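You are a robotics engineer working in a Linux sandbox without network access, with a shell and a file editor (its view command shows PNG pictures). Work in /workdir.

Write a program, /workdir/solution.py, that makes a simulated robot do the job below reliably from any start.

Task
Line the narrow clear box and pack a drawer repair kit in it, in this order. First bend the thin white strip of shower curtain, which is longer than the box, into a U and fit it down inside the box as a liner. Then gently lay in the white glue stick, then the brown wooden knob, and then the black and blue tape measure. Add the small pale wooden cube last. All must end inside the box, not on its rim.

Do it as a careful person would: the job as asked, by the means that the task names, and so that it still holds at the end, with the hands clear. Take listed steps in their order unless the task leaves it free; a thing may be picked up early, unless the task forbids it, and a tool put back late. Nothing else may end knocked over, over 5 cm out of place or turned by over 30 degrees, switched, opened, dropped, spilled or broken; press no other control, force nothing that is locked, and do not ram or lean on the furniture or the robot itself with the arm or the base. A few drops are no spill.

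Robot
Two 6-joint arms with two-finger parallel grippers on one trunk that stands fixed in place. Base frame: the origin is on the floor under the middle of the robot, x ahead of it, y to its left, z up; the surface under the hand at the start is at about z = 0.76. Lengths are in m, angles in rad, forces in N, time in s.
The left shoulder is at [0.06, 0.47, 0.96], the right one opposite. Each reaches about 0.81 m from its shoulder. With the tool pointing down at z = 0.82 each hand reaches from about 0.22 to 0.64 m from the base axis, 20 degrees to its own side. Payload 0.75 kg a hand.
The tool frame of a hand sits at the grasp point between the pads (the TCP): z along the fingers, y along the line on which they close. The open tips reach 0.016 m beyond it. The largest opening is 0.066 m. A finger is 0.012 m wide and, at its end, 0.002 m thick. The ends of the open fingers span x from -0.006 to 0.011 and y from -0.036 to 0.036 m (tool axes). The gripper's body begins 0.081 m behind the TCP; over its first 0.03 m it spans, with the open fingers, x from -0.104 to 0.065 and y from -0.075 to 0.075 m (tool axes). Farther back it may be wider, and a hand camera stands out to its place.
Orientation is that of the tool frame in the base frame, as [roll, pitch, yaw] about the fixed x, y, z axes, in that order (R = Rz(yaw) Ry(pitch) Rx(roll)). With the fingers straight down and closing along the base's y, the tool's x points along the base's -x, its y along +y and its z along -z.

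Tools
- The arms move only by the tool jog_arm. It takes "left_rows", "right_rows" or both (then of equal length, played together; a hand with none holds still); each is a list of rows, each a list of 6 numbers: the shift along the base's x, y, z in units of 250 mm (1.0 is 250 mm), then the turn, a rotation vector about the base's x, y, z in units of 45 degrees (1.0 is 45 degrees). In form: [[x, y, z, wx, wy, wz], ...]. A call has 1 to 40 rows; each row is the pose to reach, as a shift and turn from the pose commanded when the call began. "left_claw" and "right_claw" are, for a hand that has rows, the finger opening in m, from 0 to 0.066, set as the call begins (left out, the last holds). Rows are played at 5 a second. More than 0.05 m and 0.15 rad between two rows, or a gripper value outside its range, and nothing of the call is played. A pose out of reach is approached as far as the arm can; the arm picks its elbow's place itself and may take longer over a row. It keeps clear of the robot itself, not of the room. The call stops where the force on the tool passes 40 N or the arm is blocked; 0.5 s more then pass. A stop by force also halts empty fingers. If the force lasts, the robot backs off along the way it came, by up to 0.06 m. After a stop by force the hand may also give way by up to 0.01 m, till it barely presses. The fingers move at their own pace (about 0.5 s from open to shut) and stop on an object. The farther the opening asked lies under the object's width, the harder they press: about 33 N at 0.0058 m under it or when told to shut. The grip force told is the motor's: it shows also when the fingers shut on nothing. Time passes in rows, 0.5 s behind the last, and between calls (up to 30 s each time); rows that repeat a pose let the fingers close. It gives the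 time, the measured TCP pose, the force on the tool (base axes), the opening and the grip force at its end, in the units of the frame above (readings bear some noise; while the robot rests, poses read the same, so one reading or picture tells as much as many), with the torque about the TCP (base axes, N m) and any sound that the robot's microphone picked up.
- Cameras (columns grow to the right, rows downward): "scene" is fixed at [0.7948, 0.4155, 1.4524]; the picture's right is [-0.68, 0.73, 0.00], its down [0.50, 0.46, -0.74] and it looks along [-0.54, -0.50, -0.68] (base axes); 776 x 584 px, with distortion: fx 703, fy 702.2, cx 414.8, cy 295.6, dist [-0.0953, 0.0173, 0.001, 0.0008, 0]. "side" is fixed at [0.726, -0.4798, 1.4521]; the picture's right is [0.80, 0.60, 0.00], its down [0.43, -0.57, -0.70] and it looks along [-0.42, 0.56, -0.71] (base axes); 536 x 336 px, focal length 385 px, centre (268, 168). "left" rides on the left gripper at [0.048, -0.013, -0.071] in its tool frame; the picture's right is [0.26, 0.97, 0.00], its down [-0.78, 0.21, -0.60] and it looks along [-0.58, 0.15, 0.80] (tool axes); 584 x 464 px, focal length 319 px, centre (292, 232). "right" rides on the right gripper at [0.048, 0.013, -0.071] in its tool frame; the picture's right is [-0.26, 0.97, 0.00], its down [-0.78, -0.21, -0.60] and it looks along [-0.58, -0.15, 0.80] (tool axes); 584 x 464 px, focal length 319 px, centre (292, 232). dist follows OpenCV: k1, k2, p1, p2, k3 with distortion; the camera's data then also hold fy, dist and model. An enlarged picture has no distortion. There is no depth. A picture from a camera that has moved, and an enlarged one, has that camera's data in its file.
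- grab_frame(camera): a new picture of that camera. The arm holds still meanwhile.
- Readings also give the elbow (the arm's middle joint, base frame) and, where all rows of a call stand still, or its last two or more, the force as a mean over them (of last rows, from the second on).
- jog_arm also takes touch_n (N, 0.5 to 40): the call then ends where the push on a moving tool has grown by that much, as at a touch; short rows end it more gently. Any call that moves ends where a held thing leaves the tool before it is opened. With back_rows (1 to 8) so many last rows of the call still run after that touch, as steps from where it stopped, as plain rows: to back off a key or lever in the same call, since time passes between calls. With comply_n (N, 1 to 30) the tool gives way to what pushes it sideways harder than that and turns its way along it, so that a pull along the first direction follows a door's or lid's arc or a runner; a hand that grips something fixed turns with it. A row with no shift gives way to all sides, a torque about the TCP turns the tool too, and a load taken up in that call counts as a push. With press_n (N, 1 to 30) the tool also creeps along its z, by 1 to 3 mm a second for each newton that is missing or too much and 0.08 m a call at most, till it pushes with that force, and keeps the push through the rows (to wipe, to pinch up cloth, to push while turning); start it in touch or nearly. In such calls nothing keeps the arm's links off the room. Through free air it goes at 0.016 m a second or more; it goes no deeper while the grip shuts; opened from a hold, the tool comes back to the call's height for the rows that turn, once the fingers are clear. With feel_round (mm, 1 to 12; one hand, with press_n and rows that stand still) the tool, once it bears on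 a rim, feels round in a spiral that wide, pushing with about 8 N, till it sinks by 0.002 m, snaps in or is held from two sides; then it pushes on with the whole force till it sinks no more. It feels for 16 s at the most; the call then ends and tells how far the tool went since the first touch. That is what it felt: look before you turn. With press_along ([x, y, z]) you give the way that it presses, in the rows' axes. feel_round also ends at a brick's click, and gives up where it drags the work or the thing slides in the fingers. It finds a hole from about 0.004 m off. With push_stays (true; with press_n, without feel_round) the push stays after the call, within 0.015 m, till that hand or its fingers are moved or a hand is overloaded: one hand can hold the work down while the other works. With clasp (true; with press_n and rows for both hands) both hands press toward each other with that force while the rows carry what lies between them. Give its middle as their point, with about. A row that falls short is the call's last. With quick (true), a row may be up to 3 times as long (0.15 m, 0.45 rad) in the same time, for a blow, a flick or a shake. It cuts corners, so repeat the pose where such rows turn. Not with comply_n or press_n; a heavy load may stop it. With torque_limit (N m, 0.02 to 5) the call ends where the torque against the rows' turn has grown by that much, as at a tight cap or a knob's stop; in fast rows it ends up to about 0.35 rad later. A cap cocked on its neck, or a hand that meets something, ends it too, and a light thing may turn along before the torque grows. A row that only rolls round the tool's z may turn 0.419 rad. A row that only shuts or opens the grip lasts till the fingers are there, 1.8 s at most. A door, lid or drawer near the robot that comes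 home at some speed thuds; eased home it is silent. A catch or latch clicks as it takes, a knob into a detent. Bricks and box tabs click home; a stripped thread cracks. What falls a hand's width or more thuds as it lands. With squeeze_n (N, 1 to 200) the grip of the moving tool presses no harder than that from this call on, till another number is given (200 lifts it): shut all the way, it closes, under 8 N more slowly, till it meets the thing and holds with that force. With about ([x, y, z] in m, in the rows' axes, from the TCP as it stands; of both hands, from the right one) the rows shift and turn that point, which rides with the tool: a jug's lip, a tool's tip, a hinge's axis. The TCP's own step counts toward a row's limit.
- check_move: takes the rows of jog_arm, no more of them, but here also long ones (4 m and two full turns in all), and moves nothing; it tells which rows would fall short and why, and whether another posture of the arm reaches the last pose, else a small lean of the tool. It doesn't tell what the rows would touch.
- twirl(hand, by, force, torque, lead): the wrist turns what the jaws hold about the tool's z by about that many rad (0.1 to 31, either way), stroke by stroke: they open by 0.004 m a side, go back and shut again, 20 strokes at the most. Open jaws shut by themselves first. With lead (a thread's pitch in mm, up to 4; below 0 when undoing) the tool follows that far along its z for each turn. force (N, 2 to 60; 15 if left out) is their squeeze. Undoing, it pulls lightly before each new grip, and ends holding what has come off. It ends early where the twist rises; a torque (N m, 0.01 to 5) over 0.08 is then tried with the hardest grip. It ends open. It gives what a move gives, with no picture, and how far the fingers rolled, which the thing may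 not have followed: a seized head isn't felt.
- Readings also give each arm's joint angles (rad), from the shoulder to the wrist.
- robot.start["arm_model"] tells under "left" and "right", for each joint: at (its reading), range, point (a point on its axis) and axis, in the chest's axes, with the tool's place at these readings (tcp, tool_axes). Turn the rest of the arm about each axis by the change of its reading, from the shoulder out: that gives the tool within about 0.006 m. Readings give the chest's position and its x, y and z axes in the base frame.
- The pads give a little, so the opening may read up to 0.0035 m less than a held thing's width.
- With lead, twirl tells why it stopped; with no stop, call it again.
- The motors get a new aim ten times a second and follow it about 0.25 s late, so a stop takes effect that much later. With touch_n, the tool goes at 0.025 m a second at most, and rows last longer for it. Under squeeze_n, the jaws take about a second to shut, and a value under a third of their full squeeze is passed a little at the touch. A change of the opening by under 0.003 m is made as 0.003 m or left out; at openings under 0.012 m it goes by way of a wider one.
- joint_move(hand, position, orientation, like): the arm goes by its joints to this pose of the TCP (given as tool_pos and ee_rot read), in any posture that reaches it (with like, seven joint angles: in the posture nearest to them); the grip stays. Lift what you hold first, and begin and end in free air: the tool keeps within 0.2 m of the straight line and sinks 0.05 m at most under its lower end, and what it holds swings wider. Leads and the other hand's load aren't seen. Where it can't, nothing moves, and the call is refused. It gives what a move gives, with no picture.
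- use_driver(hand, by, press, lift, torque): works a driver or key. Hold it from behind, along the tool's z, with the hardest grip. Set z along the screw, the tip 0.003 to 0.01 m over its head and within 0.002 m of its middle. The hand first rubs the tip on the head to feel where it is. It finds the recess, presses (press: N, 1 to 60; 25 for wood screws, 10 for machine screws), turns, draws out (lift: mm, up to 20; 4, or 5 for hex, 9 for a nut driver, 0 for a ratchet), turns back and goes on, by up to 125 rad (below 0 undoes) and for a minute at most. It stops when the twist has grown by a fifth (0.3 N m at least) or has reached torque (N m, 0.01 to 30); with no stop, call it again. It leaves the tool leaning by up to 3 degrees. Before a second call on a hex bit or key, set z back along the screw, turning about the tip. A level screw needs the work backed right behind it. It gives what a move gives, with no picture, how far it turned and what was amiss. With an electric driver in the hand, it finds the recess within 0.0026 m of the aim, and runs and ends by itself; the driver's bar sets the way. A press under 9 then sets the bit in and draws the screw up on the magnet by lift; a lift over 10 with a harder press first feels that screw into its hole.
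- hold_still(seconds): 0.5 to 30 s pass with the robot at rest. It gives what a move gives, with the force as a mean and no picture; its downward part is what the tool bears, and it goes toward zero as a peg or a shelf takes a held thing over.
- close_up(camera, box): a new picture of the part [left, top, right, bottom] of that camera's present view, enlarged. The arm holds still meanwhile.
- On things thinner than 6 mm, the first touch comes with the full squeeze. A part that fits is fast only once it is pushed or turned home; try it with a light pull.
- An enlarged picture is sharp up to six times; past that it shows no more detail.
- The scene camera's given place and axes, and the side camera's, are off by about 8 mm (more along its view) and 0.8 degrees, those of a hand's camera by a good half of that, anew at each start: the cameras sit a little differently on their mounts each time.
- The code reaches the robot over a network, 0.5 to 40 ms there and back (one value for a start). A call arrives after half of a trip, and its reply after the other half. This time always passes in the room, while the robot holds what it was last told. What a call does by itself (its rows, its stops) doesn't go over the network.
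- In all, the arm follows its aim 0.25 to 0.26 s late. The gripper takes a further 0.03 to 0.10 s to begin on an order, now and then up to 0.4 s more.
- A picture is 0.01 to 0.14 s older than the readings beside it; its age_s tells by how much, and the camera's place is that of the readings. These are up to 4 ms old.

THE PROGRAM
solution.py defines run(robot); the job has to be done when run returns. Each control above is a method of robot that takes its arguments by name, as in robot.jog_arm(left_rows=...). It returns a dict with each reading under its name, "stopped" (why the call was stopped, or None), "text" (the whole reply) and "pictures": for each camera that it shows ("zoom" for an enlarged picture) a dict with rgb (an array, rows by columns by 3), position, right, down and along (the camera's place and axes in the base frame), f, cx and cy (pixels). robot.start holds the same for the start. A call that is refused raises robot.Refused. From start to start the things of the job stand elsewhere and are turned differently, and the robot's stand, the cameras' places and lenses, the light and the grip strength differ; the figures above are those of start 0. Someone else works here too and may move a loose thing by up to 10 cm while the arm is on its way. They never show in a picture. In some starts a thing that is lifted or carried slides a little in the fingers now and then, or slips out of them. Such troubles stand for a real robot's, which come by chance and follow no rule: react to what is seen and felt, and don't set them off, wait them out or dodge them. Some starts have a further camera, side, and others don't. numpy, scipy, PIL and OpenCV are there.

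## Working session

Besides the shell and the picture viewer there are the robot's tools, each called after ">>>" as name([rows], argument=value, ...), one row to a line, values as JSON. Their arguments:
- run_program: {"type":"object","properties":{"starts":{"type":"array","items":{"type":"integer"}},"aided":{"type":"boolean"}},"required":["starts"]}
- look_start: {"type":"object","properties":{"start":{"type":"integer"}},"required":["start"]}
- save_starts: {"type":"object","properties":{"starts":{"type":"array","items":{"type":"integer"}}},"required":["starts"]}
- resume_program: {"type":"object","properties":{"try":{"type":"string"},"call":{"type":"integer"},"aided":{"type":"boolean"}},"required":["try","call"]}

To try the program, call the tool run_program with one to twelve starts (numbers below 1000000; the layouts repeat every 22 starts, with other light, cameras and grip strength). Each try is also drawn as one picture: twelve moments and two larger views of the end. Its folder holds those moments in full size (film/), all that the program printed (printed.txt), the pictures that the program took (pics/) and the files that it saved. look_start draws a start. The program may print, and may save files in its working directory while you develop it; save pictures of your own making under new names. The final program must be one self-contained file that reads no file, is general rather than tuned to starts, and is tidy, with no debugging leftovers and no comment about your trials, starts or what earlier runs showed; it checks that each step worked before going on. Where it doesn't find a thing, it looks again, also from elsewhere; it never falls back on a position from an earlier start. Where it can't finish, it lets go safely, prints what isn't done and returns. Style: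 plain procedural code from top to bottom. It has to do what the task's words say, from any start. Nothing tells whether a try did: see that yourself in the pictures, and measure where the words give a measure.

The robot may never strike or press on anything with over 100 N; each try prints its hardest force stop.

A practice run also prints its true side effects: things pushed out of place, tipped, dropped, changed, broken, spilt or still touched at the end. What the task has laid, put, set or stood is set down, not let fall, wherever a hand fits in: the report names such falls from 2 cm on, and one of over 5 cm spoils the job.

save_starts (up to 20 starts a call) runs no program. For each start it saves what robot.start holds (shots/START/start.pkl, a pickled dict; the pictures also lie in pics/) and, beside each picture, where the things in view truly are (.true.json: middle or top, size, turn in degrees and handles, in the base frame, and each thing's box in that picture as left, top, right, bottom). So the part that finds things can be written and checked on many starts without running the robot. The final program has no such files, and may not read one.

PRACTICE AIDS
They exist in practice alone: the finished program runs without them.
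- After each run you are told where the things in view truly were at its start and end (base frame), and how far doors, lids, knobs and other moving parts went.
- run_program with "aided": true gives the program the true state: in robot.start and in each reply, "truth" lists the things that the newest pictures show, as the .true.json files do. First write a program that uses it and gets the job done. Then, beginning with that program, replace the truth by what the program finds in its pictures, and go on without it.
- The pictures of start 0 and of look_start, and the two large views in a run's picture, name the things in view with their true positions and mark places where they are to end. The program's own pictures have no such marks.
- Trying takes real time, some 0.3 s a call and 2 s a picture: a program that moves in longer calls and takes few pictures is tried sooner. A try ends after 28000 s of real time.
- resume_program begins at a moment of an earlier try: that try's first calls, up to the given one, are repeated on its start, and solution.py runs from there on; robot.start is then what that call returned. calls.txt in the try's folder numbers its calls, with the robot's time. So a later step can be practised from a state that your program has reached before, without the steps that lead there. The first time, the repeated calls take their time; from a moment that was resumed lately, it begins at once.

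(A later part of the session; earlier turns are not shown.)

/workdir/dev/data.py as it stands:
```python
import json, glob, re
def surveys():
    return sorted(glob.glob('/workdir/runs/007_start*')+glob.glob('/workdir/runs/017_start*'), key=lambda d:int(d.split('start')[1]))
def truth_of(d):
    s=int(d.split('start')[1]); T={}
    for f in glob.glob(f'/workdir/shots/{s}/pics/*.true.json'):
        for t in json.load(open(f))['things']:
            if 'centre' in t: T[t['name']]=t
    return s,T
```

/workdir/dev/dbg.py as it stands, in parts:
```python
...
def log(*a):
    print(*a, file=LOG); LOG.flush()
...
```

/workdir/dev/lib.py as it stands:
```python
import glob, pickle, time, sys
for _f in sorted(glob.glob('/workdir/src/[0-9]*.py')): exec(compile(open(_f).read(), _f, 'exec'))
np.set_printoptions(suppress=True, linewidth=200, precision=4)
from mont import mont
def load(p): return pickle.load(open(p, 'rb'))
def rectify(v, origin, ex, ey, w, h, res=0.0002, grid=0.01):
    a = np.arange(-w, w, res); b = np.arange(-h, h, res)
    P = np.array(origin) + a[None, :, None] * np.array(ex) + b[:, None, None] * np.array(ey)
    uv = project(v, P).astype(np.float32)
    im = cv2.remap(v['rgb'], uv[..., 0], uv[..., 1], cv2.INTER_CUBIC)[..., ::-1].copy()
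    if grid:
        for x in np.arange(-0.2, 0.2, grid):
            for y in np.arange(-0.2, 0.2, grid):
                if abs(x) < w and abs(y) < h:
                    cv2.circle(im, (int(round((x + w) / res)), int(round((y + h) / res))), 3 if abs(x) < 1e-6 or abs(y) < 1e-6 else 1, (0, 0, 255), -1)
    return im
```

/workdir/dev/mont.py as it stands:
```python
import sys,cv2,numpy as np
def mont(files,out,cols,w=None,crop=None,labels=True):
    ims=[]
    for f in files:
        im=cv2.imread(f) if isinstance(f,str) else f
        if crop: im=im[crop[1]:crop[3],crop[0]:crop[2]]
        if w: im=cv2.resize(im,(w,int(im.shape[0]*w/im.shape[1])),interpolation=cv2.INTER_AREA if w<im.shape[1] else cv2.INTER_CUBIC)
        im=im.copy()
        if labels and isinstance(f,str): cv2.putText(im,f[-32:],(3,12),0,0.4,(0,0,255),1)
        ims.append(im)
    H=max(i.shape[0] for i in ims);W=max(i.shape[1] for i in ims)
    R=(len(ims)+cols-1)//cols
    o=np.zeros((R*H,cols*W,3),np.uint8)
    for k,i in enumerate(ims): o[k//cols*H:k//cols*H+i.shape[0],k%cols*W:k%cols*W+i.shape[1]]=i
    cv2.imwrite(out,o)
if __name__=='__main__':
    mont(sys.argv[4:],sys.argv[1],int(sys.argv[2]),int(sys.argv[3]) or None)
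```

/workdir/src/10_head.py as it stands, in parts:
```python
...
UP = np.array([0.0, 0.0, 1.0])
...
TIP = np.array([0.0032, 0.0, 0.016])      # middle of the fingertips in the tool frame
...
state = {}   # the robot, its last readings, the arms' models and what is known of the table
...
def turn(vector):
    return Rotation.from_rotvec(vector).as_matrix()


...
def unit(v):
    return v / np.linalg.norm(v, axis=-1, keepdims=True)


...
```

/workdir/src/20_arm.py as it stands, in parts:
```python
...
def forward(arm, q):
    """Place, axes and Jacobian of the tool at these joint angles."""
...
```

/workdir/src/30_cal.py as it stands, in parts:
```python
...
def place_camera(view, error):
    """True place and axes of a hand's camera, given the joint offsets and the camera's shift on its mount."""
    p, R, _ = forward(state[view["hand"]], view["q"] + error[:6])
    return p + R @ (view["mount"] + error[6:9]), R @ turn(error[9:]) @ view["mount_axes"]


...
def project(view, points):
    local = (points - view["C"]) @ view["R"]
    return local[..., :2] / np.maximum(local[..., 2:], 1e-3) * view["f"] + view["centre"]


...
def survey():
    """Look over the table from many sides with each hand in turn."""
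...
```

View /tmp/a.png

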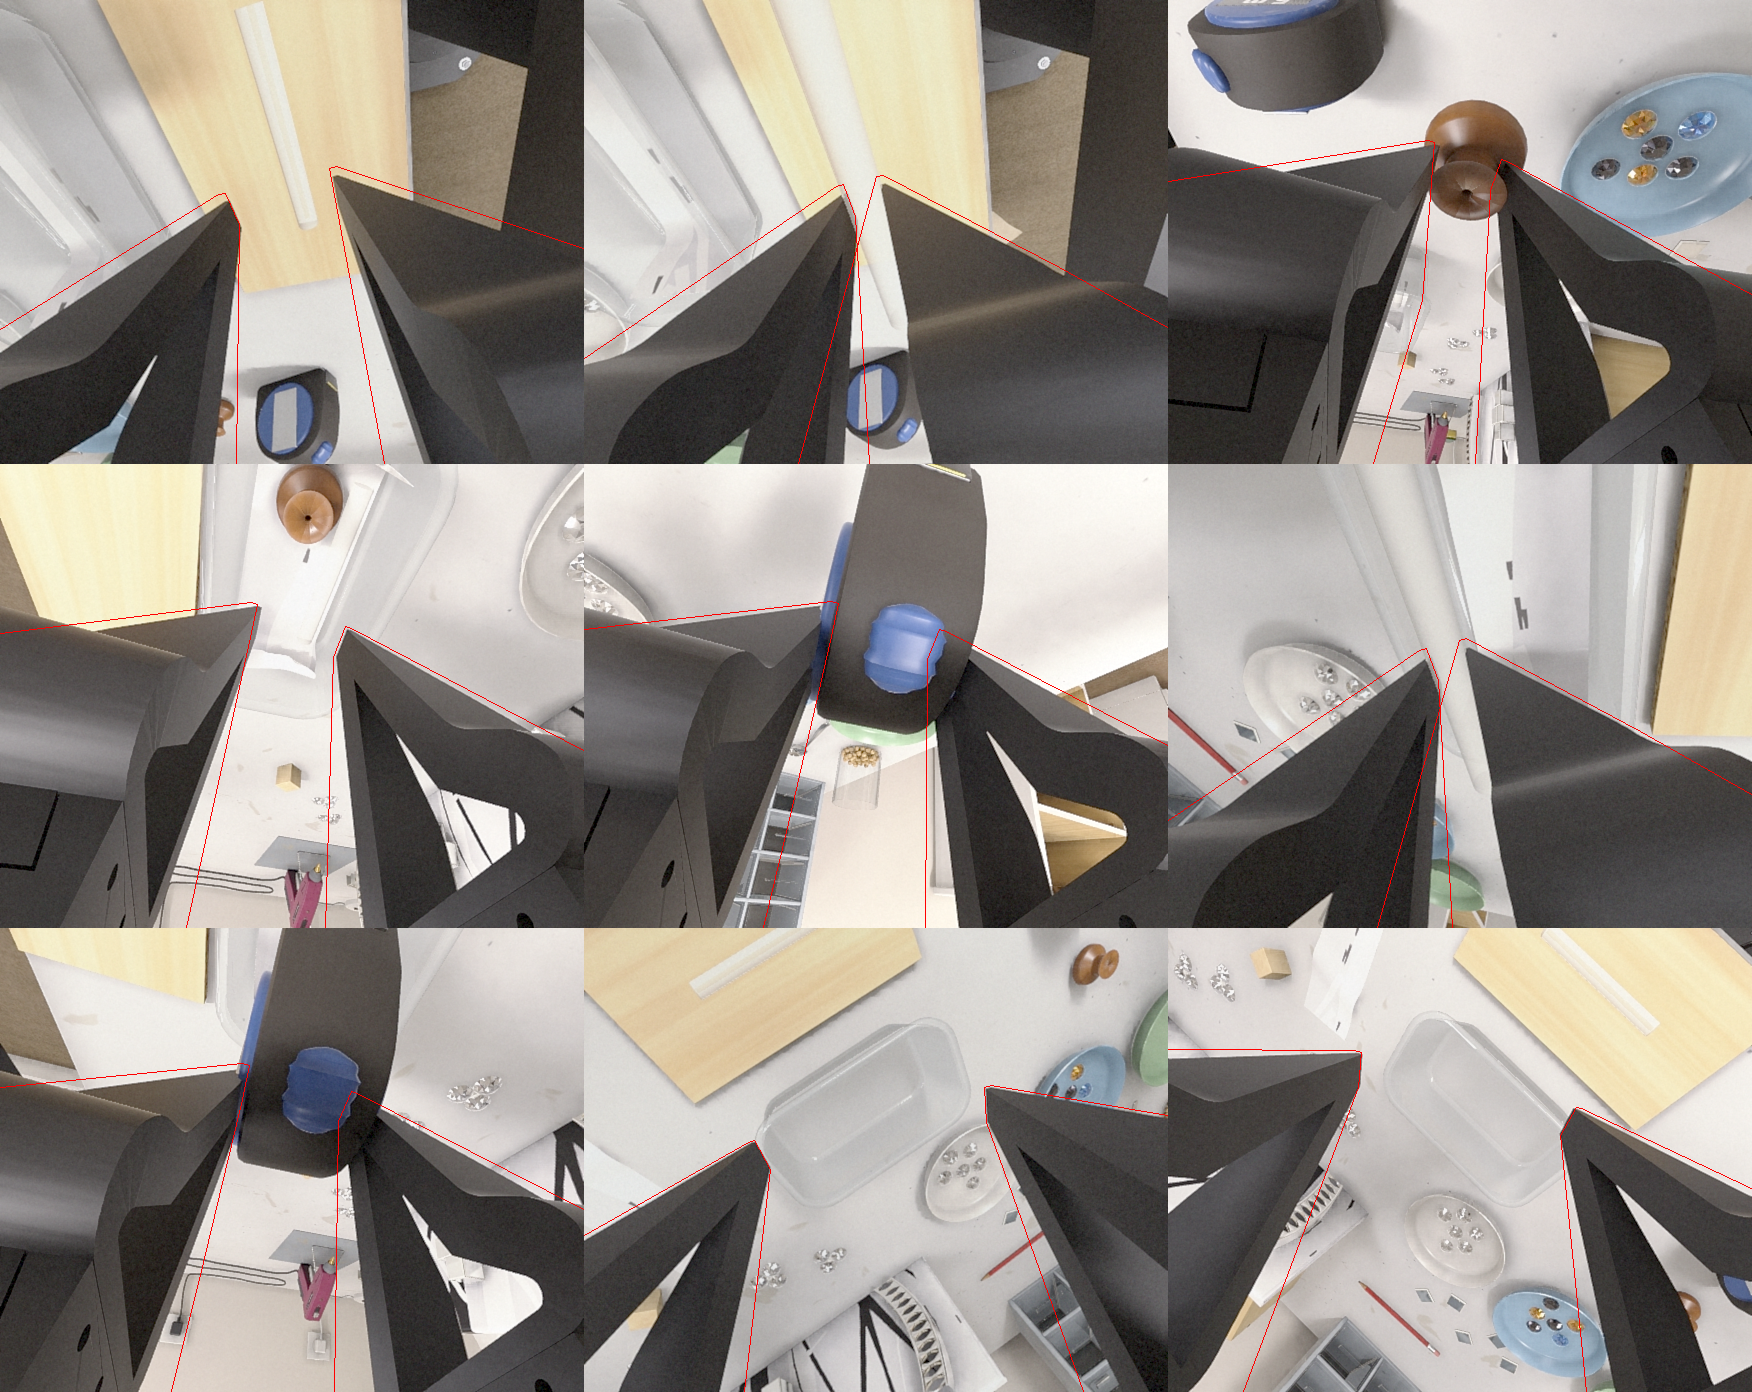

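```bash
cd /workdir; cat > src/40_see.py <<'E'


# ---------------------------------------------------------------- finding things

def ring(length, width, corner, height):
    """A level rectangle with round corners, as points all round."""
    angle = (np.repeat(np.arange(4), 7) + np.tile(np.linspace(0, 1, 7), 4)) * np.pi / 2
    centre = np.repeat([[1, 1], [-1, 1], [-1, -1], [1, -1]], 7, axis=0) * [length / 2 - corner, width / 2 - corner]
    return np.c_[centre + corner * np.c_[np.cos(angle), np.sin(angle)], np.full(28, height)]


def disc(radius, height):
    return ring(2 * radius, 2 * radius, radius, height)


RIM, FLOOR = 0.060, 0.0045    # over the table
SHAPES = {    # points whose hull is the thing at rest: x along it, z up from what it lies on
    "box": ring(0.162, 0.090, 0.024, RIM - 0.001),
    "strip": ring(0.208, 0.060, 0.0, 0.0),
    "stick": np.vstack([disc(0.0055, end)[:, ::-1] for end in (-0.05, 0.05)]) + 0.0055 * UP,
    "knob": np.vstack([disc(0.010, 0.0), disc(0.0165, 0.004), disc(0.017, 0.010), disc(0.011, 0.027)]),
    "tape": np.vstack([np.vstack([disc(0.034, side * 0.0135)[:, [0, 2, 1]], disc(0.0265, side * 0.016)[:, [0, 2, 1]],
                                  [[-0.035, side * 0.0135, -0.032], [0.035, side * 0.0135, -0.032]]])
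                       for side in (-1, 1)]).clip([-1, -1, -0.032]) + 0.032 * UP,
    "cube": np.vstack([ring(0.022, 0.022, 0.0, 0.0), ring(0.022, 0.022, 0.0, 0.024)])}
STEP = dict(box=0.03, strip=0.05, stick=0.1, knob=0.4, tape=0.4, cube=0.4)    # a clear edge in each thing's cue


def finger(side, opening):
    """Points whose hull is one finger, in the tool frame."""
    levels = ((0.0, -0.002, 0.009, 0.002), (0.052, -0.021, 0.018, 0.024), (0.075, -0.030, 0.027, 0.028))
    return np.array([(x, side * (opening / 2 + y), TIP[2] - up)
                     for up, back, front, thick in levels for x in (back, front) for y in (0.0, thick)])


def hide(view, points, margin=5):
    """Mark the part of a picture that the hull of these points covers."""
    points = points[(points - view["C"]) @ view["R"][:, 2] > 0.005]
    if len(points) > 2:
        outline = cv2.convexHull(project(view, points).clip(-8000, 8000).astype(np.int32))
        cv2.fillConvexPoly(view["free"], outline, 0.0)
        cv2.polylines(view["free"], [outline], True, 0.0, 2 * margin)


def prepare(view):
    """Add a picture's colours relative to the table's, and what its own fingers leave free."""
    p, R, _ = forward(state[view["hand"]], view["q"] + state[view["hand"]]["error"][:6])
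    view["free"] = np.ones(view["rgb"].shape[:2], np.float32)
    for side in (-1, 1):
        hide(view, p + finger(side, view["gap"]) @ R.T)
    rgb = view["rgb"].astype(np.float32) + 8
    sample = rgb[view["free"] > 0][::7]
    sample = sample[sample.max(axis=1) > 0.6 * np.percentile(sample.max(axis=1), 90)]
    tint = np.ptp(np.log(sample), axis=1)
    view["colour"] = np.log(rgb / np.median(sample[tint <= np.percentile(tint, 20) + 0.08], axis=0)).astype(np.float32)
    return view


def cue(view, name):
    """A picture in which the thing is brighter than its surroundings."""
    red, green, blue = cv2.split(view["colour"])
    if name in ("box", "strip"):
        return (red + green + blue) / 3
    if name == "stick":
        return blue
    if name == "knob":
        like = np.minimum(red - green - 0.3, green - blue + 0.1)
    elif name == "cube":
        like = np.minimum(np.minimum(red - blue - 0.22, 0.35 - red + green), green + 1.1)
    else:
        like = np.maximum(-0.9 - np.maximum(red, green), blue - green - 0.3)
    return (0.5 + 4 * like).clip(0, 1)


def sample_at(image, pixels):
    pixels = pixels.astype(np.float32)
    return cv2.remap(image, pixels[..., 0], pixels[..., 1], cv2.INTER_LINEAR)


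def smooth(image, free, sigma):
    return cv2.GaussianBlur(image * free, (0, 0), sigma) / (cv2.GaussianBlur(free, (0, 0), sigma) + 1e-6)


def silhouette(view, points, count=80):
    """Evenly spread points of the hull's outline as the camera sees it, and the outward normals in the picture."""
    order = cv2.convexHull(project(view, points).astype(np.float32), returnPoints=False)[:, 0]
    corners = points[np.r_[order, order[0]]]
    run = np.r_[0, np.linalg.norm(np.diff(corners, axis=0), axis=1).cumsum()]
    at = (np.arange(count) + 0.5) / count * run[-1]
    along = unit(np.diff(project(view, corners), axis=0)[np.searchsorted(run, at) - 1] + 1e-9)
    return np.array([np.interp(at, run, corners[:, k]) for k in range(3)]).T, along[:, ::-1] * [1, -1]


def edge_scores(name, views, cues, p, R, shifts, turns, size):
    """How well the outline, moved in each of these ways, lies on edges of that size; and how much of it is seen."""
    score, seen = np.zeros((2, len(shifts)))
    for view, image in zip(views, cues):
        points, normals = silhouette(view, p + SHAPES[name] @ R.T)
        pixels = project(view, (points - p) @ turns.transpose(0, 2, 1) + p + shifts[:, None])
        wide = np.clip(size * view["f"] / np.linalg.norm(p - view["C"]), 1.3, 12)
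        image = smooth(image, view["free"], 0.6 * wide)
        ends = [pixels + wide * way for way in (-normals, normals, normals[:, ::-1] * [1, -1], normals[:, ::-1] * [-1, 1])]
        inside, outside, ahead, behind = (sample_at(image, end) for end in ends)
        free = sample_at(view["free"], ends[0]) * sample_at(view["free"], ends[1])
        step = np.abs(inside - outside) if name == "box" else inside - outside
        step = np.sign(step) * np.maximum(np.abs(step) - np.abs(ahead - behind), 0)
        score += (free * np.tanh(step / STEP[name])).mean(axis=1)
        seen += free.mean(axis=1)
    return score, seen


def fit(name, views, p, R, span=0.012, ways=None):
    """Slide and turn a thing's outline onto its edges in the pictures.

    The ways are twists (shift, turn); left out, it moves as on a table. The result holds the pose, how clear the
    edges are (0 to 1) and how many outlines' worth of them were in view."""
    if ways is None:
        ways = np.eye(6)[[0, 1] if name == "knob" else [0, 1, 5]]
    ways = ways * np.repeat([1.0, 0.7 / np.linalg.norm(SHAPES[name][:, :2], axis=1).max()], 3)
    grid = np.array(list(itertools.product((0, -1, 1, -2, 2, -3, 3)[:7 if len(ways) < 4 else 5], repeat=len(ways)))) @ ways
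    views = [view for view in views if sample_at(view["free"], project(view, p + SHAPES[name] @ R.T)[None]).mean() > 0.1]
    cues = [cue(view, name) for view in views]
    for size in np.geomspace(span / 3, 0.0002, 5):
        shifts, turns = size * grid[:, :3], turn(size * grid[:, 3:])
        score, seen = edge_scores(name, views, cues, p, R, shifts, turns, size * 0.7)
        best = np.argmax(score - 0.002 * np.linalg.norm(grid[:, :3], axis=1))
        p, R = p + shifts[best], turns[best] @ R
    return dict(p=p, R=R, clear=score[best] / (seen[best] + 0.05), seen=seen[best])


def candidates(name, views, low, high, level, count=4):
    """The likeliest places and turns of a thing that lies at this level within a rectangle of the table."""
    cell = 0.002
    height = level + SHAPES[name][:, 2].mean()
    places = np.stack(np.meshgrid(*(np.arange(a - 0.11, b + 0.11, cell) for a, b in zip(low, high)), [height],
                                  indexing="ij"), axis=-1)[:, :, 0]
    total, weight = np.zeros((2,) + places.shape[:2], np.float32)
    for view in views:
        pixels = project(view, places)
        free = cv2.erode(sample_at(view["free"], pixels), np.ones((3, 3)))
        flat = sample_at(smooth(cue(view, name), view["free"], 0.8), pixels)
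        if name == "box":
            flat = np.tanh(np.hypot(*np.gradient(flat)) / (0.5 * STEP[name]))
        elif name in ("strip", "stick"):
            flat = np.tanh((flat - smooth(flat, free, 3)) / (0.3 * STEP[name]))
        total += flat * free
        weight += free
    total /= weight + 0.3
    best, yaws = np.full((2,) + total.shape, -np.inf)
    reach = int(np.linalg.norm(SHAPES[name][:, :2], axis=1).max() / cell) + 10
    for yaw in np.arange(0, np.pi, 4.0 / (reach - 10) if name != "knob" else np.pi):
        corners = (SHAPES[name] @ turn(yaw * UP).T)[:, 1::-1] / cell + reach
        shape = np.zeros((2 * reach + 1,) * 2, np.float32)
        cv2.fillConvexPoly(shape, cv2.convexHull((16 * corners).astype(np.int32)), 1.0, shift=4)
        if name == "box":
            shape = np.hypot(*np.gradient(cv2.GaussianBlur(shape, (0, 0), 1)))
        score = cv2.filter2D(total, -1, shape - cv2.GaussianBlur(shape, (0, 0), 4))
        best, yaws = np.maximum(best, score), np.where(score > best, yaw, yaws)
    inside = np.all((places[..., :2] >= low) & (places[..., :2] <= high), axis=-1)
    peaks = np.argwhere(inside & (best == ndimage.maximum_filter(best, 9)))
    peaks = peaks[np.argsort(-best[tuple(peaks.T)])[:count]]
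    return [(np.r_[places[i, j, :2], level], turn(yaws[i, j] * UP)) for i, j in peaks]
E
cat > dev/t2.py <<'E'
import sys; sys.path.insert(0,'/workdir/dev')
from lib import *
from data import *
NAMES=dict(box='ring box',strip='shower curtain scrap',stick='glue stick',knob='old wooden knob',tape='tape measure',cube='wooden block')
def tyaw(n,t):
    if n=='strip':
        c=np.array(t['own_corners']); d=c[2]-c[1]; return np.degrees(np.arctan2(d[1],d[0]))
    return t['yaw']+(90 if n=='stick' else 0)
def setup(d):
    state.clear(); state.update(load(d+'/state.pkl')); st,views=load(d+'/survey.pkl')
    for v in views: v['C'],v['R']=place_camera(v,state[v['hand']]['error']); prepare(v)
    return views
if __name__=='__main__':
  for d in surveys():
    views=setup(d); s,T=truth_of(d); print('start',s)
    for n in sys.argv[1:] or NAMES:
        t0=time.time(); t=T[NAMES[n]]
        c=candidates(n,views,(0.2,-0.55),(0.56,0.45),state['table']+(0.009 if n=='stick' else 0))
        t1=time.time()
        F=[fit(n,views,p,R) for p,R in c]
        f=F[0]; per=90 if n=='cube' else 180
        dy=(np.degrees(np.arctan2(f['R'][1,0],f['R'][0,0]))-tyaw(n,t)+per/2)%per-per/2
        print('  %-5s'%n,'err',((f['p']-t['centre'])[:2]*1e3).round(1),'yaw %.1f'%dy,'coarse',((c[0][0]-f['p'])[:2]*1e3).round(0),' '.join('%.2f/%.1f'%(g['clear'],g['seen']) for g in F),'t %.1f %.1f'%(t1-t0,time.time()-t1))
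E
python3 dev/t2.py
```

```text
start 0
  box   err [ 0. -4.] yaw -1.1 coarse [-0.  0.] 0.77/9.5 0.30/3.1 0.23/4.4 0.22/3.3 t 0.5 0.7
  strip err [-2.  -3.8] yaw -0.8 coarse [ 0. -0.] 0.80/9.0 0.59/7.1 0.34/6.1 0.40/6.2 t 0.7 1.0
  stick err [ 0.7 -3.1] yaw -0.2 coarse [-1.  1.] 0.77/6.8 0.38/4.5 0.28/4.3 0.31/3.9 t 0.4 0.5
  knob  err [ 2.7 -4.8] yaw 31.0 coarse [-1. -0.] 0.78/10.9 0.06/10.4 0.04/10.5 0.06/10.4 t 0.2 0.4
  tape  err [ 2.8 -3.1] yaw -4.8 coarse [0. 2.] 0.51/6.9 0.30/2.5 0.30/2.4 0.25/2.9 t 0.4 0.5
  cube  err [-2.3 -4.7] yaw 0.1 coarse [-1.  1.] 0.86/10.5 0.18/8.0 0.17/8.1 0.27/5.7 t 0.3 0.7
start 2
  box   err [-4.8  1. ] yaw 0.5 coarse [-0.  1.] 0.74/10.5 0.53/5.9 0.52/6.1 0.48/6.0 t 0.5 0.8
  strip err [-5.2  2. ] yaw -0.2 coarse [1. 0.] 0.56/9.3 0.39/7.1 0.39/7.1 0.37/7.1 t 0.6 1.0
  stick err [-4.8  1.2] yaw 0.2 coarse [-1.  1.] 0.80/8.6 0.36/3.0 0.32/5.7 0.35/5.2 t 0.4 0.5
  knob  err [-5.2 -0.2] yaw 3.0 coarse [0. 0.] 0.80/6.7 0.05/11.1 0.06/10.2 0.05/10.3 t 0.2 0.3
  tape  err [-4.8 -0.6] yaw -1.2 coarse [-0. -0.] 0.57/6.8 0.34/3.6 0.30/2.4 0.32/3.8 t 0.3 0.5
  cube  err [-4.7  2. ] yaw 0.4 coarse [1. 0.] 0.81/7.9 0.19/8.6 0.30/6.4 0.25/8.1 t 0.3 0.7
start 3
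  box   err [ 1.1 -1.7] yaw 0.3 coarse [-1. -1.] 0.75/10.5 0.31/2.3 0.28/5.2 0.50/6.4 t 0.5 0.8
  strip err [ 2.4 -1. ] yaw 0.0 coarse [-0. -1.] 0.62/9.8 0.41/7.1 0.48/7.8 0.39/6.9 t 0.7 1.0
  stick err [ 1.8 -1.8] yaw 0.5 coarse [ 0. -0.] 0.78/9.2 0.36/4.3 0.35/4.0 0.33/2.5 t 0.4 0.5
  knob  err [ 1.2 -2. ] yaw 34.0 coarse [-0.  0.] 0.84/11.0 0.05/10.7 0.07/10.7 0.05/11.1 t 0.2 0.4
  tape  err [ 1.8 -2.2] yaw 2.0 coarse [0. 0.] 0.55/7.4 0.29/3.2 0.30/3.7 0.28/4.5 t 0.3 0.4
  cube  err [ 2.5 -1. ] yaw 0.7 coarse [0. 0.] 0.79/4.0 0.14/9.1 0.21/8.0 0.25/6.6 t 0.2 0.6
start 4
  box   err [-225.8 -462.9] yaw 0.1 coarse [-0. -9.] 0.65/1.8 0.79/11.1 0.63/1.6 0.46/2.5 t 0.5 0.5
  strip err [-0.7 -2.9] yaw -0.2 coarse [1. 1.] 0.75/9.6 0.59/9.2 0.43/4.8 0.46/6.1 t 0.7 0.8
  stick err [ 0.4 -1.8] yaw -0.2 coarse [-0. -0.] 0.89/9.0 0.41/3.0 0.29/4.5 0.30/4.3 t 0.3 0.4
  knob  err [ 2.7 -2.3] yaw 35.0 coarse [-1. -1.] 0.89/7.5 0.02/5.1 0.02/6.8 0.02/3.5 t 0.2 0.2
  tape  err [ 5.9 -3.9] yaw -41.4 coarse [  1. -17.] 0.18/12.2 0.35/3.0 0.55/12.0 0.55/12.4 t 0.4 0.8
  cube  err [-1.1 -2.3] yaw 1.1 coarse [ 1. -9.] 0.88/4.0 0.87/4.1 0.21/9.0 0.18/9.6 t 0.3 0.5
start 5
  box   err [4.  2.2] yaw 0.7 coarse [-0.  2.] 0.78/10.9 0.45/8.4 0.45/8.5 0.44/8.4 t 0.5 1.1
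  strip err [4.2 3. ] yaw 0.5 coarse [-0. -1.] 0.84/9.5 0.60/8.4 0.56/10.1 0.43/7.5 t 0.7 1.0
  stick err [2.2 2. ] yaw 0.5 coarse [-0.  0.] 0.81/10.0 0.35/4.6 0.34/4.7 0.35/4.7 t 0.4 0.6
  knob  err [-1.   1.2] yaw 5.0 coarse [ 1. -0.] 0.77/7.6 0.05/11.6 0.08/11.2 0.05/11.4 t 0.2 0.4
  tape  err [1.3 3.2] yaw 1.3 coarse [ 1. -0.] 0.52/11.2 0.34/3.2 0.33/3.5 0.18/11.3 t 0.4 0.7
  cube  err [5.8 1.9] yaw 0.3 coarse [ 0. -1.] 0.87/6.6 0.20/8.6 0.23/9.0 0.28/6.9 t 0.3 0.7
start 8
  box   err [-3.9 -4.9] yaw -0.8 coarse [ 2. -2.] 0.78/10.2 0.29/3.8 0.50/10.1 0.27/3.5 t 0.5 0.8
  strip err [-3.8 -5.8] yaw -0.9 coarse [-0. -0.] 0.67/9.2 0.37/6.4 0.54/8.0 0.41/6.5 t 0.7 1.1
  stick err [-1.6 -4.7] yaw -0.7 coarse [-0.  1.] 0.83/7.8 0.33/4.8 0.32/5.1 0.29/5.7 t 0.3 0.5
  knob  err [ 0.5 -4.8] yaw -58.0 coarse [ 0. -1.] 0.87/6.3 0.05/10.1 0.05/9.6 0.08/9.2 t 0.2 0.3
  tape  err [ 0.8 -6.2] yaw -0.8 coarse [4. 1.] 0.61/11.2 0.30/3.9 0.32/3.1 0.35/3.7 t 0.4 0.6
  cube  err [-4.5 -5.5] yaw -1.3 coarse [-1. -0.] 0.84/8.2 0.22/7.8 0.21/8.2 0.26/6.0 t 0.3 0.7
start 9
  box   err [-5.7  1. ] yaw 0.3 coarse [-2.  1.] 0.69/9.9 0.28/4.6 0.29/4.6 0.26/4.3 t 0.5 0.8
  strip err [-6.5  2.7] yaw -0.1 coarse [ 0. -1.] 0.60/9.9 0.47/8.1 0.35/5.7 0.34/8.5 t 0.7 1.2
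  stick err [-7.3  1.1] yaw 0.5 coarse [-1.  1.] 0.76/10.1 0.31/3.8 0.29/4.1 0.28/4.5 t 0.4 0.6
  knob  err [-9.8  0.7] yaw -89.0 coarse [-0. -1.] 0.67/7.2 0.03/10.4 0.07/8.8 0.05/10.3 t 0.3 0.4
  tape  err [-8.1  1.1] yaw -0.3 coarse [-2.  5.] 0.53/6.8 0.27/5.2 0.16/8.0 0.29/3.0 t 0.4 0.6
  cube  err [-5.9  2.2] yaw -0.5 coarse [ 1. -0.] 0.74/7.6 0.25/9.5 0.23/11.5 0.27/7.2 t 0.3 0.8
start 12
  box   err [-3.6 -0.7] yaw -0.3 coarse [3. 1.] 0.76/11.2 0.54/4.5 0.54/4.5 0.54/4.6 t 0.5 0.8
  strip err [-1.3 -0.5] yaw 0.4 coarse [1. 0.] 0.69/9.4 0.54/8.7 0.70/8.8 0.44/5.3 t 0.8 1.1
  stick err [-3.1 -1.1] yaw 0.3 coarse [-1.  1.] 0.80/9.0 0.41/3.0 0.27/6.0 0.29/5.8 t 0.4 0.6
  knob  err [-3.   0.5] yaw 45.0 coarse [ 0. -0.] 0.82/7.7 0.04/5.5 0.03/5.0 0.03/7.3 t 0.3 0.3
  tape  err [-1.5  1.1] yaw 2.5 coarse [ 1. -2.] 0.58/10.9 0.37/3.0 0.31/3.3 0.21/3.8 t 0.4 0.5
  cube  err [-0.2 -0.6] yaw 0.5 coarse [ 0. -0.] 0.82/11.3 0.21/8.3 0.20/9.2 0.21/8.1 t 0.3 0.9
start 16
  box   err [ 1.  -0.3] yaw -1.1 coarse [3. 2.] 0.79/10.5 0.53/4.0 0.51/4.2 0.50/4.3 t 0.6 0.8
  strip err [1.6 1.3] yaw -0.2 coarse [0. 1.] 0.81/10.9 0.64/10.1 0.58/11.5 0.48/4.9 t 0.7 1.1
  stick err [1.3 1.3] yaw -0.0 coarse [1. 1.] 0.89/9.7 0.40/5.0 0.31/5.8 0.32/5.6 t 0.3 0.6
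  knob  err [1.3 0.4] yaw 36.0 coarse [ 1. -0.] 0.82/8.7 0.02/3.3 0.01/8.1 0.01/5.8 t 0.3 0.3
  tape  err [2.6 1.2] yaw -1.6 coarse [0. 8.] 0.64/6.2 0.35/3.1 0.32/3.7 0.30/4.2 t 0.3 0.4
  cube  err [1.5 1.4] yaw -0.4 coarse [-0. -1.] 0.82/7.9 0.22/9.6 0.31/8.4 0.22/9.9 t 0.2 0.7
start 20
  box   err [-4.4  0.9] yaw -0.1 coarse [ 2. -1.] 0.78/10.4 0.68/1.5 0.58/2.4 0.34/4.1 t 0.5 0.5
  strip err [-2.7 -0.2] yaw 0.4 coarse [1. 0.] 0.72/9.4 0.55/8.1 0.46/6.8 0.43/4.8 t 0.7 0.8
  stick err [-4.2  0.8] yaw 0.2 coarse [0. 1.] 0.83/7.6 0.43/3.1 0.45/2.9 0.45/2.8 t 0.4 0.4
  knob  err [-3.8  2. ] yaw -54.0 coarse [-1.  0.] 0.77/12.2 0.03/4.0 0.02/5.4 0.03/3.8 t 0.2 0.2
  tape  err [-3.2  1.8] yaw 0.7 coarse [5. 1.] 0.77/7.2 0.34/2.9 0.35/2.8 0.30/3.1 t 0.4 0.4
  cube  err [-0.7 -0.9] yaw 1.0 coarse [ 1. -1.] 0.84/5.8 0.24/8.2 0.19/9.0 0.21/5.8 t 0.3 0.7
start 21
  box   err [-2.1  6. ] yaw 1.0 coarse [ 2. -1.] 0.78/9.9 0.34/2.3 0.50/5.9 0.25/1.7 t 0.5 0.6
  strip err [3.3 4. ] yaw 0.9 coarse [1. 0.] 0.70/8.9 0.54/7.4 0.48/9.7 0.37/6.0 t 0.7 1.0
  stick err [-0.5  3. ] yaw 1.1 coarse [ 0. -1.] 0.75/7.1 0.35/2.6 0.32/4.3 0.32/3.7 t 0.4 0.5
  knob  err [-2.3  6. ] yaw -75.0 coarse [-1.  0.] 0.71/11.4 0.04/12.7 0.06/12.1 0.04/11.7 t 0.2 0.5
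  tape  err [-3.4  6.1] yaw 0.9 coarse [4. 1.] 0.69/10.5 0.27/2.6 0.30/2.9 0.18/10.1 t 0.4 0.6
  cube  err [6.  5.3] yaw 0.2 coarse [0. 1.] 0.82/4.6 0.17/7.9 0.23/9.5 0.24/5.3 t 0.3 0.6
```

```bash
cd /workdir; cat > dev/ov.py <<'E'
def overlay(name, views, f, n=8, size=220, pad=1.5):
    out=[]
    for v in views:
        P=f['p']+SHAPES[name]@f['R'].T; px=project(v,P)
        if sample_at(v['free'],px[None]).mean()<0.6: continue
        c=px.mean(0); r=np.abs(px-c).max()*pad; s=size/(2*r)
        M=np.array([[s,0,size/2-s*c[0]],[0,s,size/2-s*c[1]]])
        a=cv2.warpAffine(v['rgb'][...,::-1],M,(size,size),flags=cv2.INTER_CUBIC)
        q=cue(v,name)
        if name in ('box','strip','stick'): q=0.5+(q-smooth(q,v['free'],10))*3
        b=cv2.cvtColor(cv2.warpAffine((q.clip(0,1)*255*(0.3+0.7*v['free'])).astype(np.uint8),M,(size,size)),cv2.COLOR_GRAY2BGR)
        pts,nr=silhouette(v,P)
        for p in project(v,pts)@M[:,:2].T+M[:,2]: cv2.circle(a,tuple(np.round(p).astype(int)),1,(0,0,255),-1); cv2.circle(b,tuple(np.round(p).astype(int)),1,(0,0,255),-1)
        out.append(np.vstack([a,b]))
    out=out[:n]; out+=[np.zeros((2*size,size,3),np.uint8)]*(n-len(out))
    return np.hstack(out)
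E
python3 - <<'E'
import sys; sys.path.insert(0,'/workdir/dev')
from t2 import *
exec(open('dev/ov.py').read())
rows=[]
for d in ['runs/007_start0','runs/017_start9','runs/017_start4']:
    views=setup(d)
    F=[fit('tape',views,p,R) for p,R in candidates('tape',views,(0.25,0),(0.5,0.45),state['table'])]
    f=max(F,key=lambda f:f['clear']); rows.append(overlay('tape',views,f))
cv2.imwrite('/tmp/a.png',np.vstack(rows))
E
```

```text
(no output)
```

View /tmp/a.png

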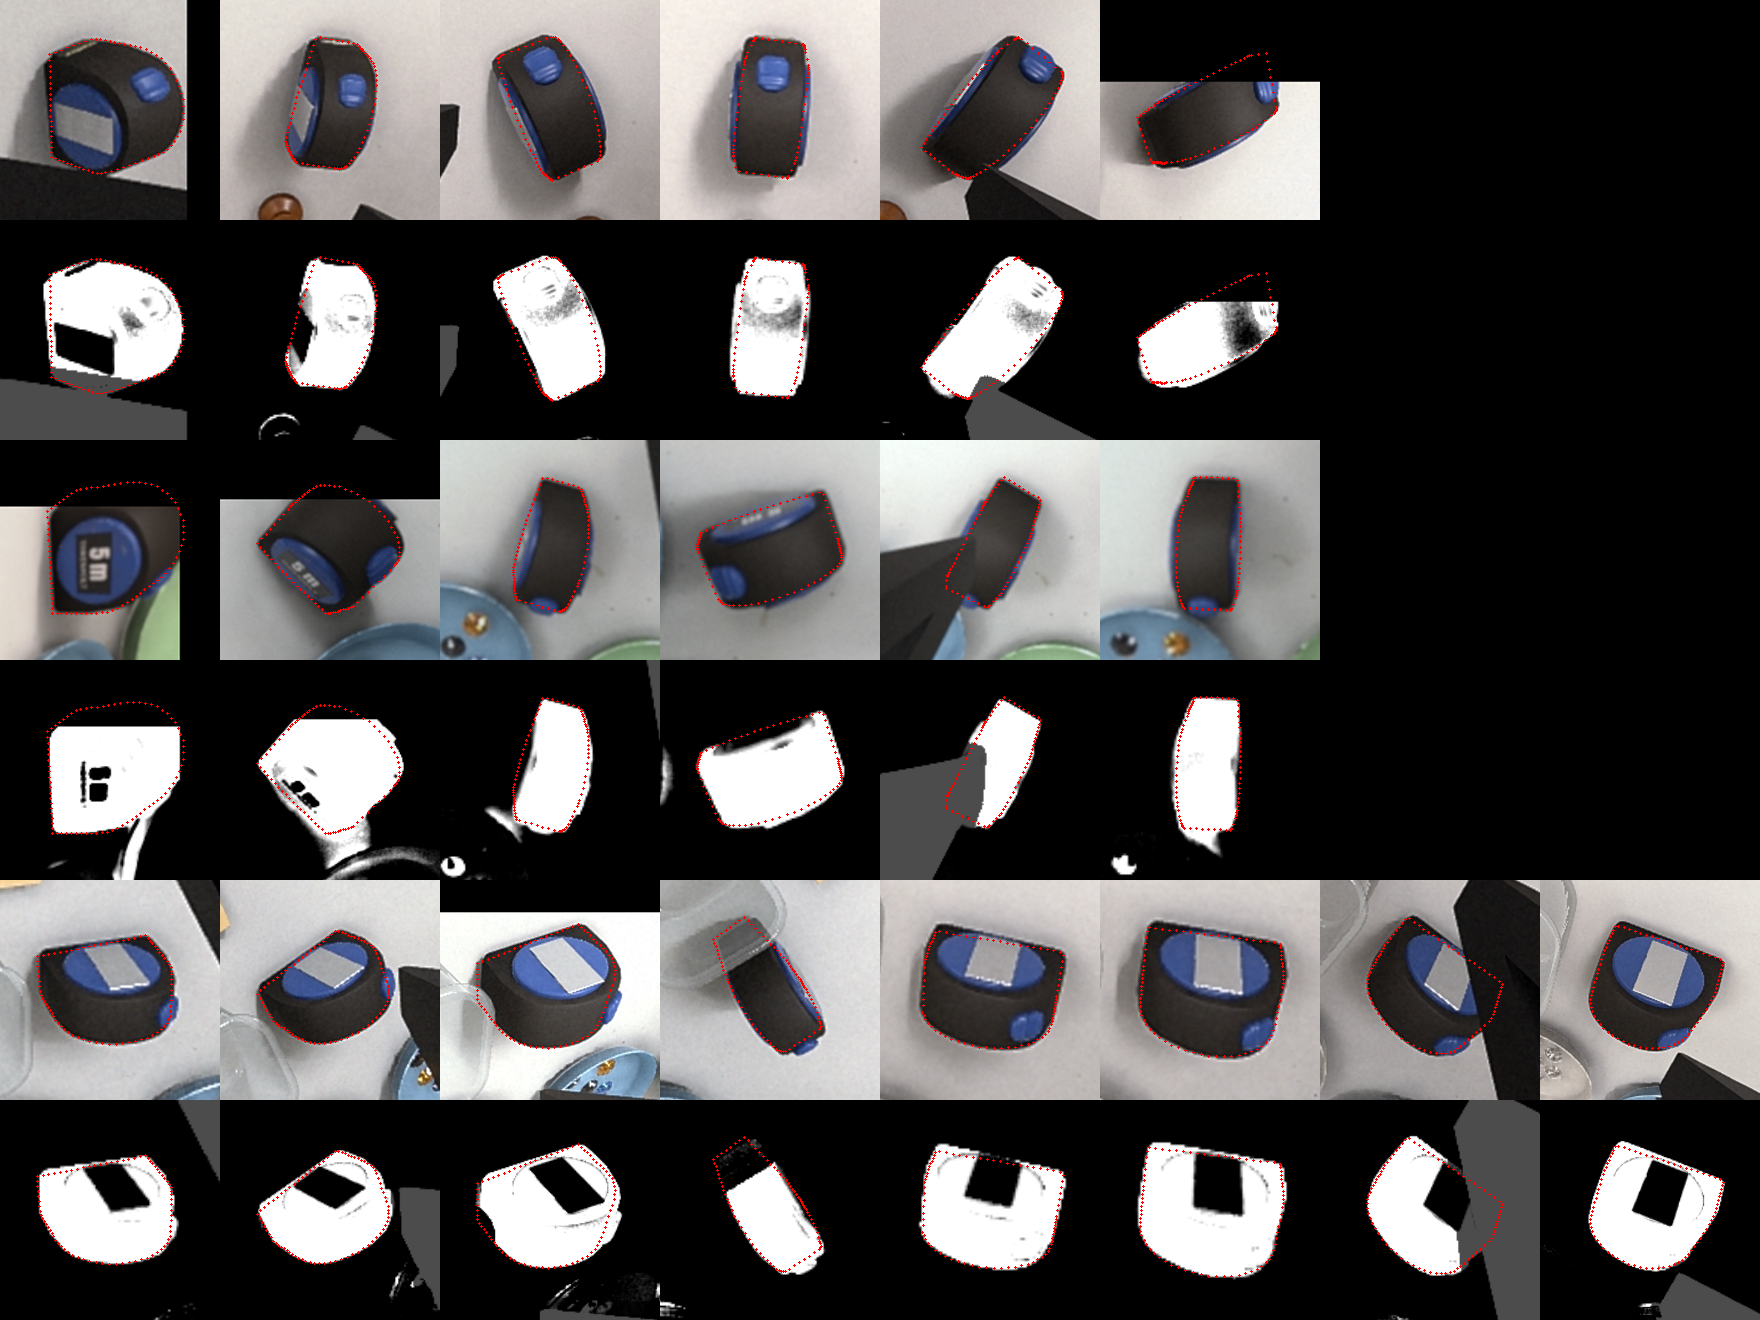

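```bash
cd /workdir; python3 - <<'E'
import sys; sys.path.insert(0,'/workdir/dev')
from t2 import *
import t2, lib
def tape(body,dsk,half,top,rd):
    return np.vstack([np.vstack([disc(top, side * body)[:, [0, 2, 1]], disc(rd, side * dsk)[:, [0, 2, 1]],
                                  [[-half, side * body, -0.032], [half, side * body, -0.032]]])
                       for side in (-1, 1)]).clip([-1, -1, -0.032]) + 0.032 * UP
data=[]
for d in surveys()[::2]:
    views=setup(d); s,T=truth_of(d); D={}
    for n in ('tape','box','knob','strip','stick','cube'):
        c=np.array(T[NAMES[n]]['centre'])[:2]
        F=[fit(n,views,p,R) for p,R in candidates(n,views,c-0.02,c+0.02,state['table']+(0.009 if n=='stick' else 0),2)]
        D[n]=max(F,key=lambda f:f['clear'])
    data.append((views,D))
def ev(n,shape):
    SHAPES[n]=shape
    return np.mean([fit(n,v,D[n]['p'],D[n]['R'],0.003)['clear'] for v,D in data])
def tune(n,mk,x,st):
    x=np.array(x); b=ev(n,mk(*x)); print(n,'start %.3f'%b)
    for it in range(2):
        for k in range(len(x)):
            for sg in (1,-1):
                while True:
                    y=x.copy(); y[k]+=sg*st[k]; c=ev(n,mk(*y))
                    if c>b+1e-3: x,b=y,c
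                    else: break
    print(n,x,'%.3f'%b)
tune('tape',tape,[0.015,0.018,0.035,0.034,0.0265],[0.0005]*5)
tune('box',ring,[0.162,0.09,0.024,0.059],[0.001,0.001,0.002,0.001])
tune('strip',lambda a,b,z:ring(a,b,0,z),[0.208,0.06,0.0],[0.001,0.0005,0.0005])
tune('knob',lambda a,b,c,d,e,f,g:np.vstack([disc(a, 0.0), disc(b, c), disc(d, e), disc(f, g)]),[0.01,0.0165,0.004,0.017,0.01,0.011,0.027],[0.001,0.0005,0.001,0.0005,0.001,0.0005,0.001])
E
```

```text
tape start 0.672
tape [0.0145 0.0185 0.0355 0.0345 0.026 ] 0.696
box start 0.759
box [0.163 0.091 0.026 0.06 ] 0.778
strip start 0.733
strip [0.208  0.06   0.0015] 0.768
knob start 0.766
knob [0.01   0.0155 0.004  0.016  0.01   0.011  0.027 ] 0.826
```

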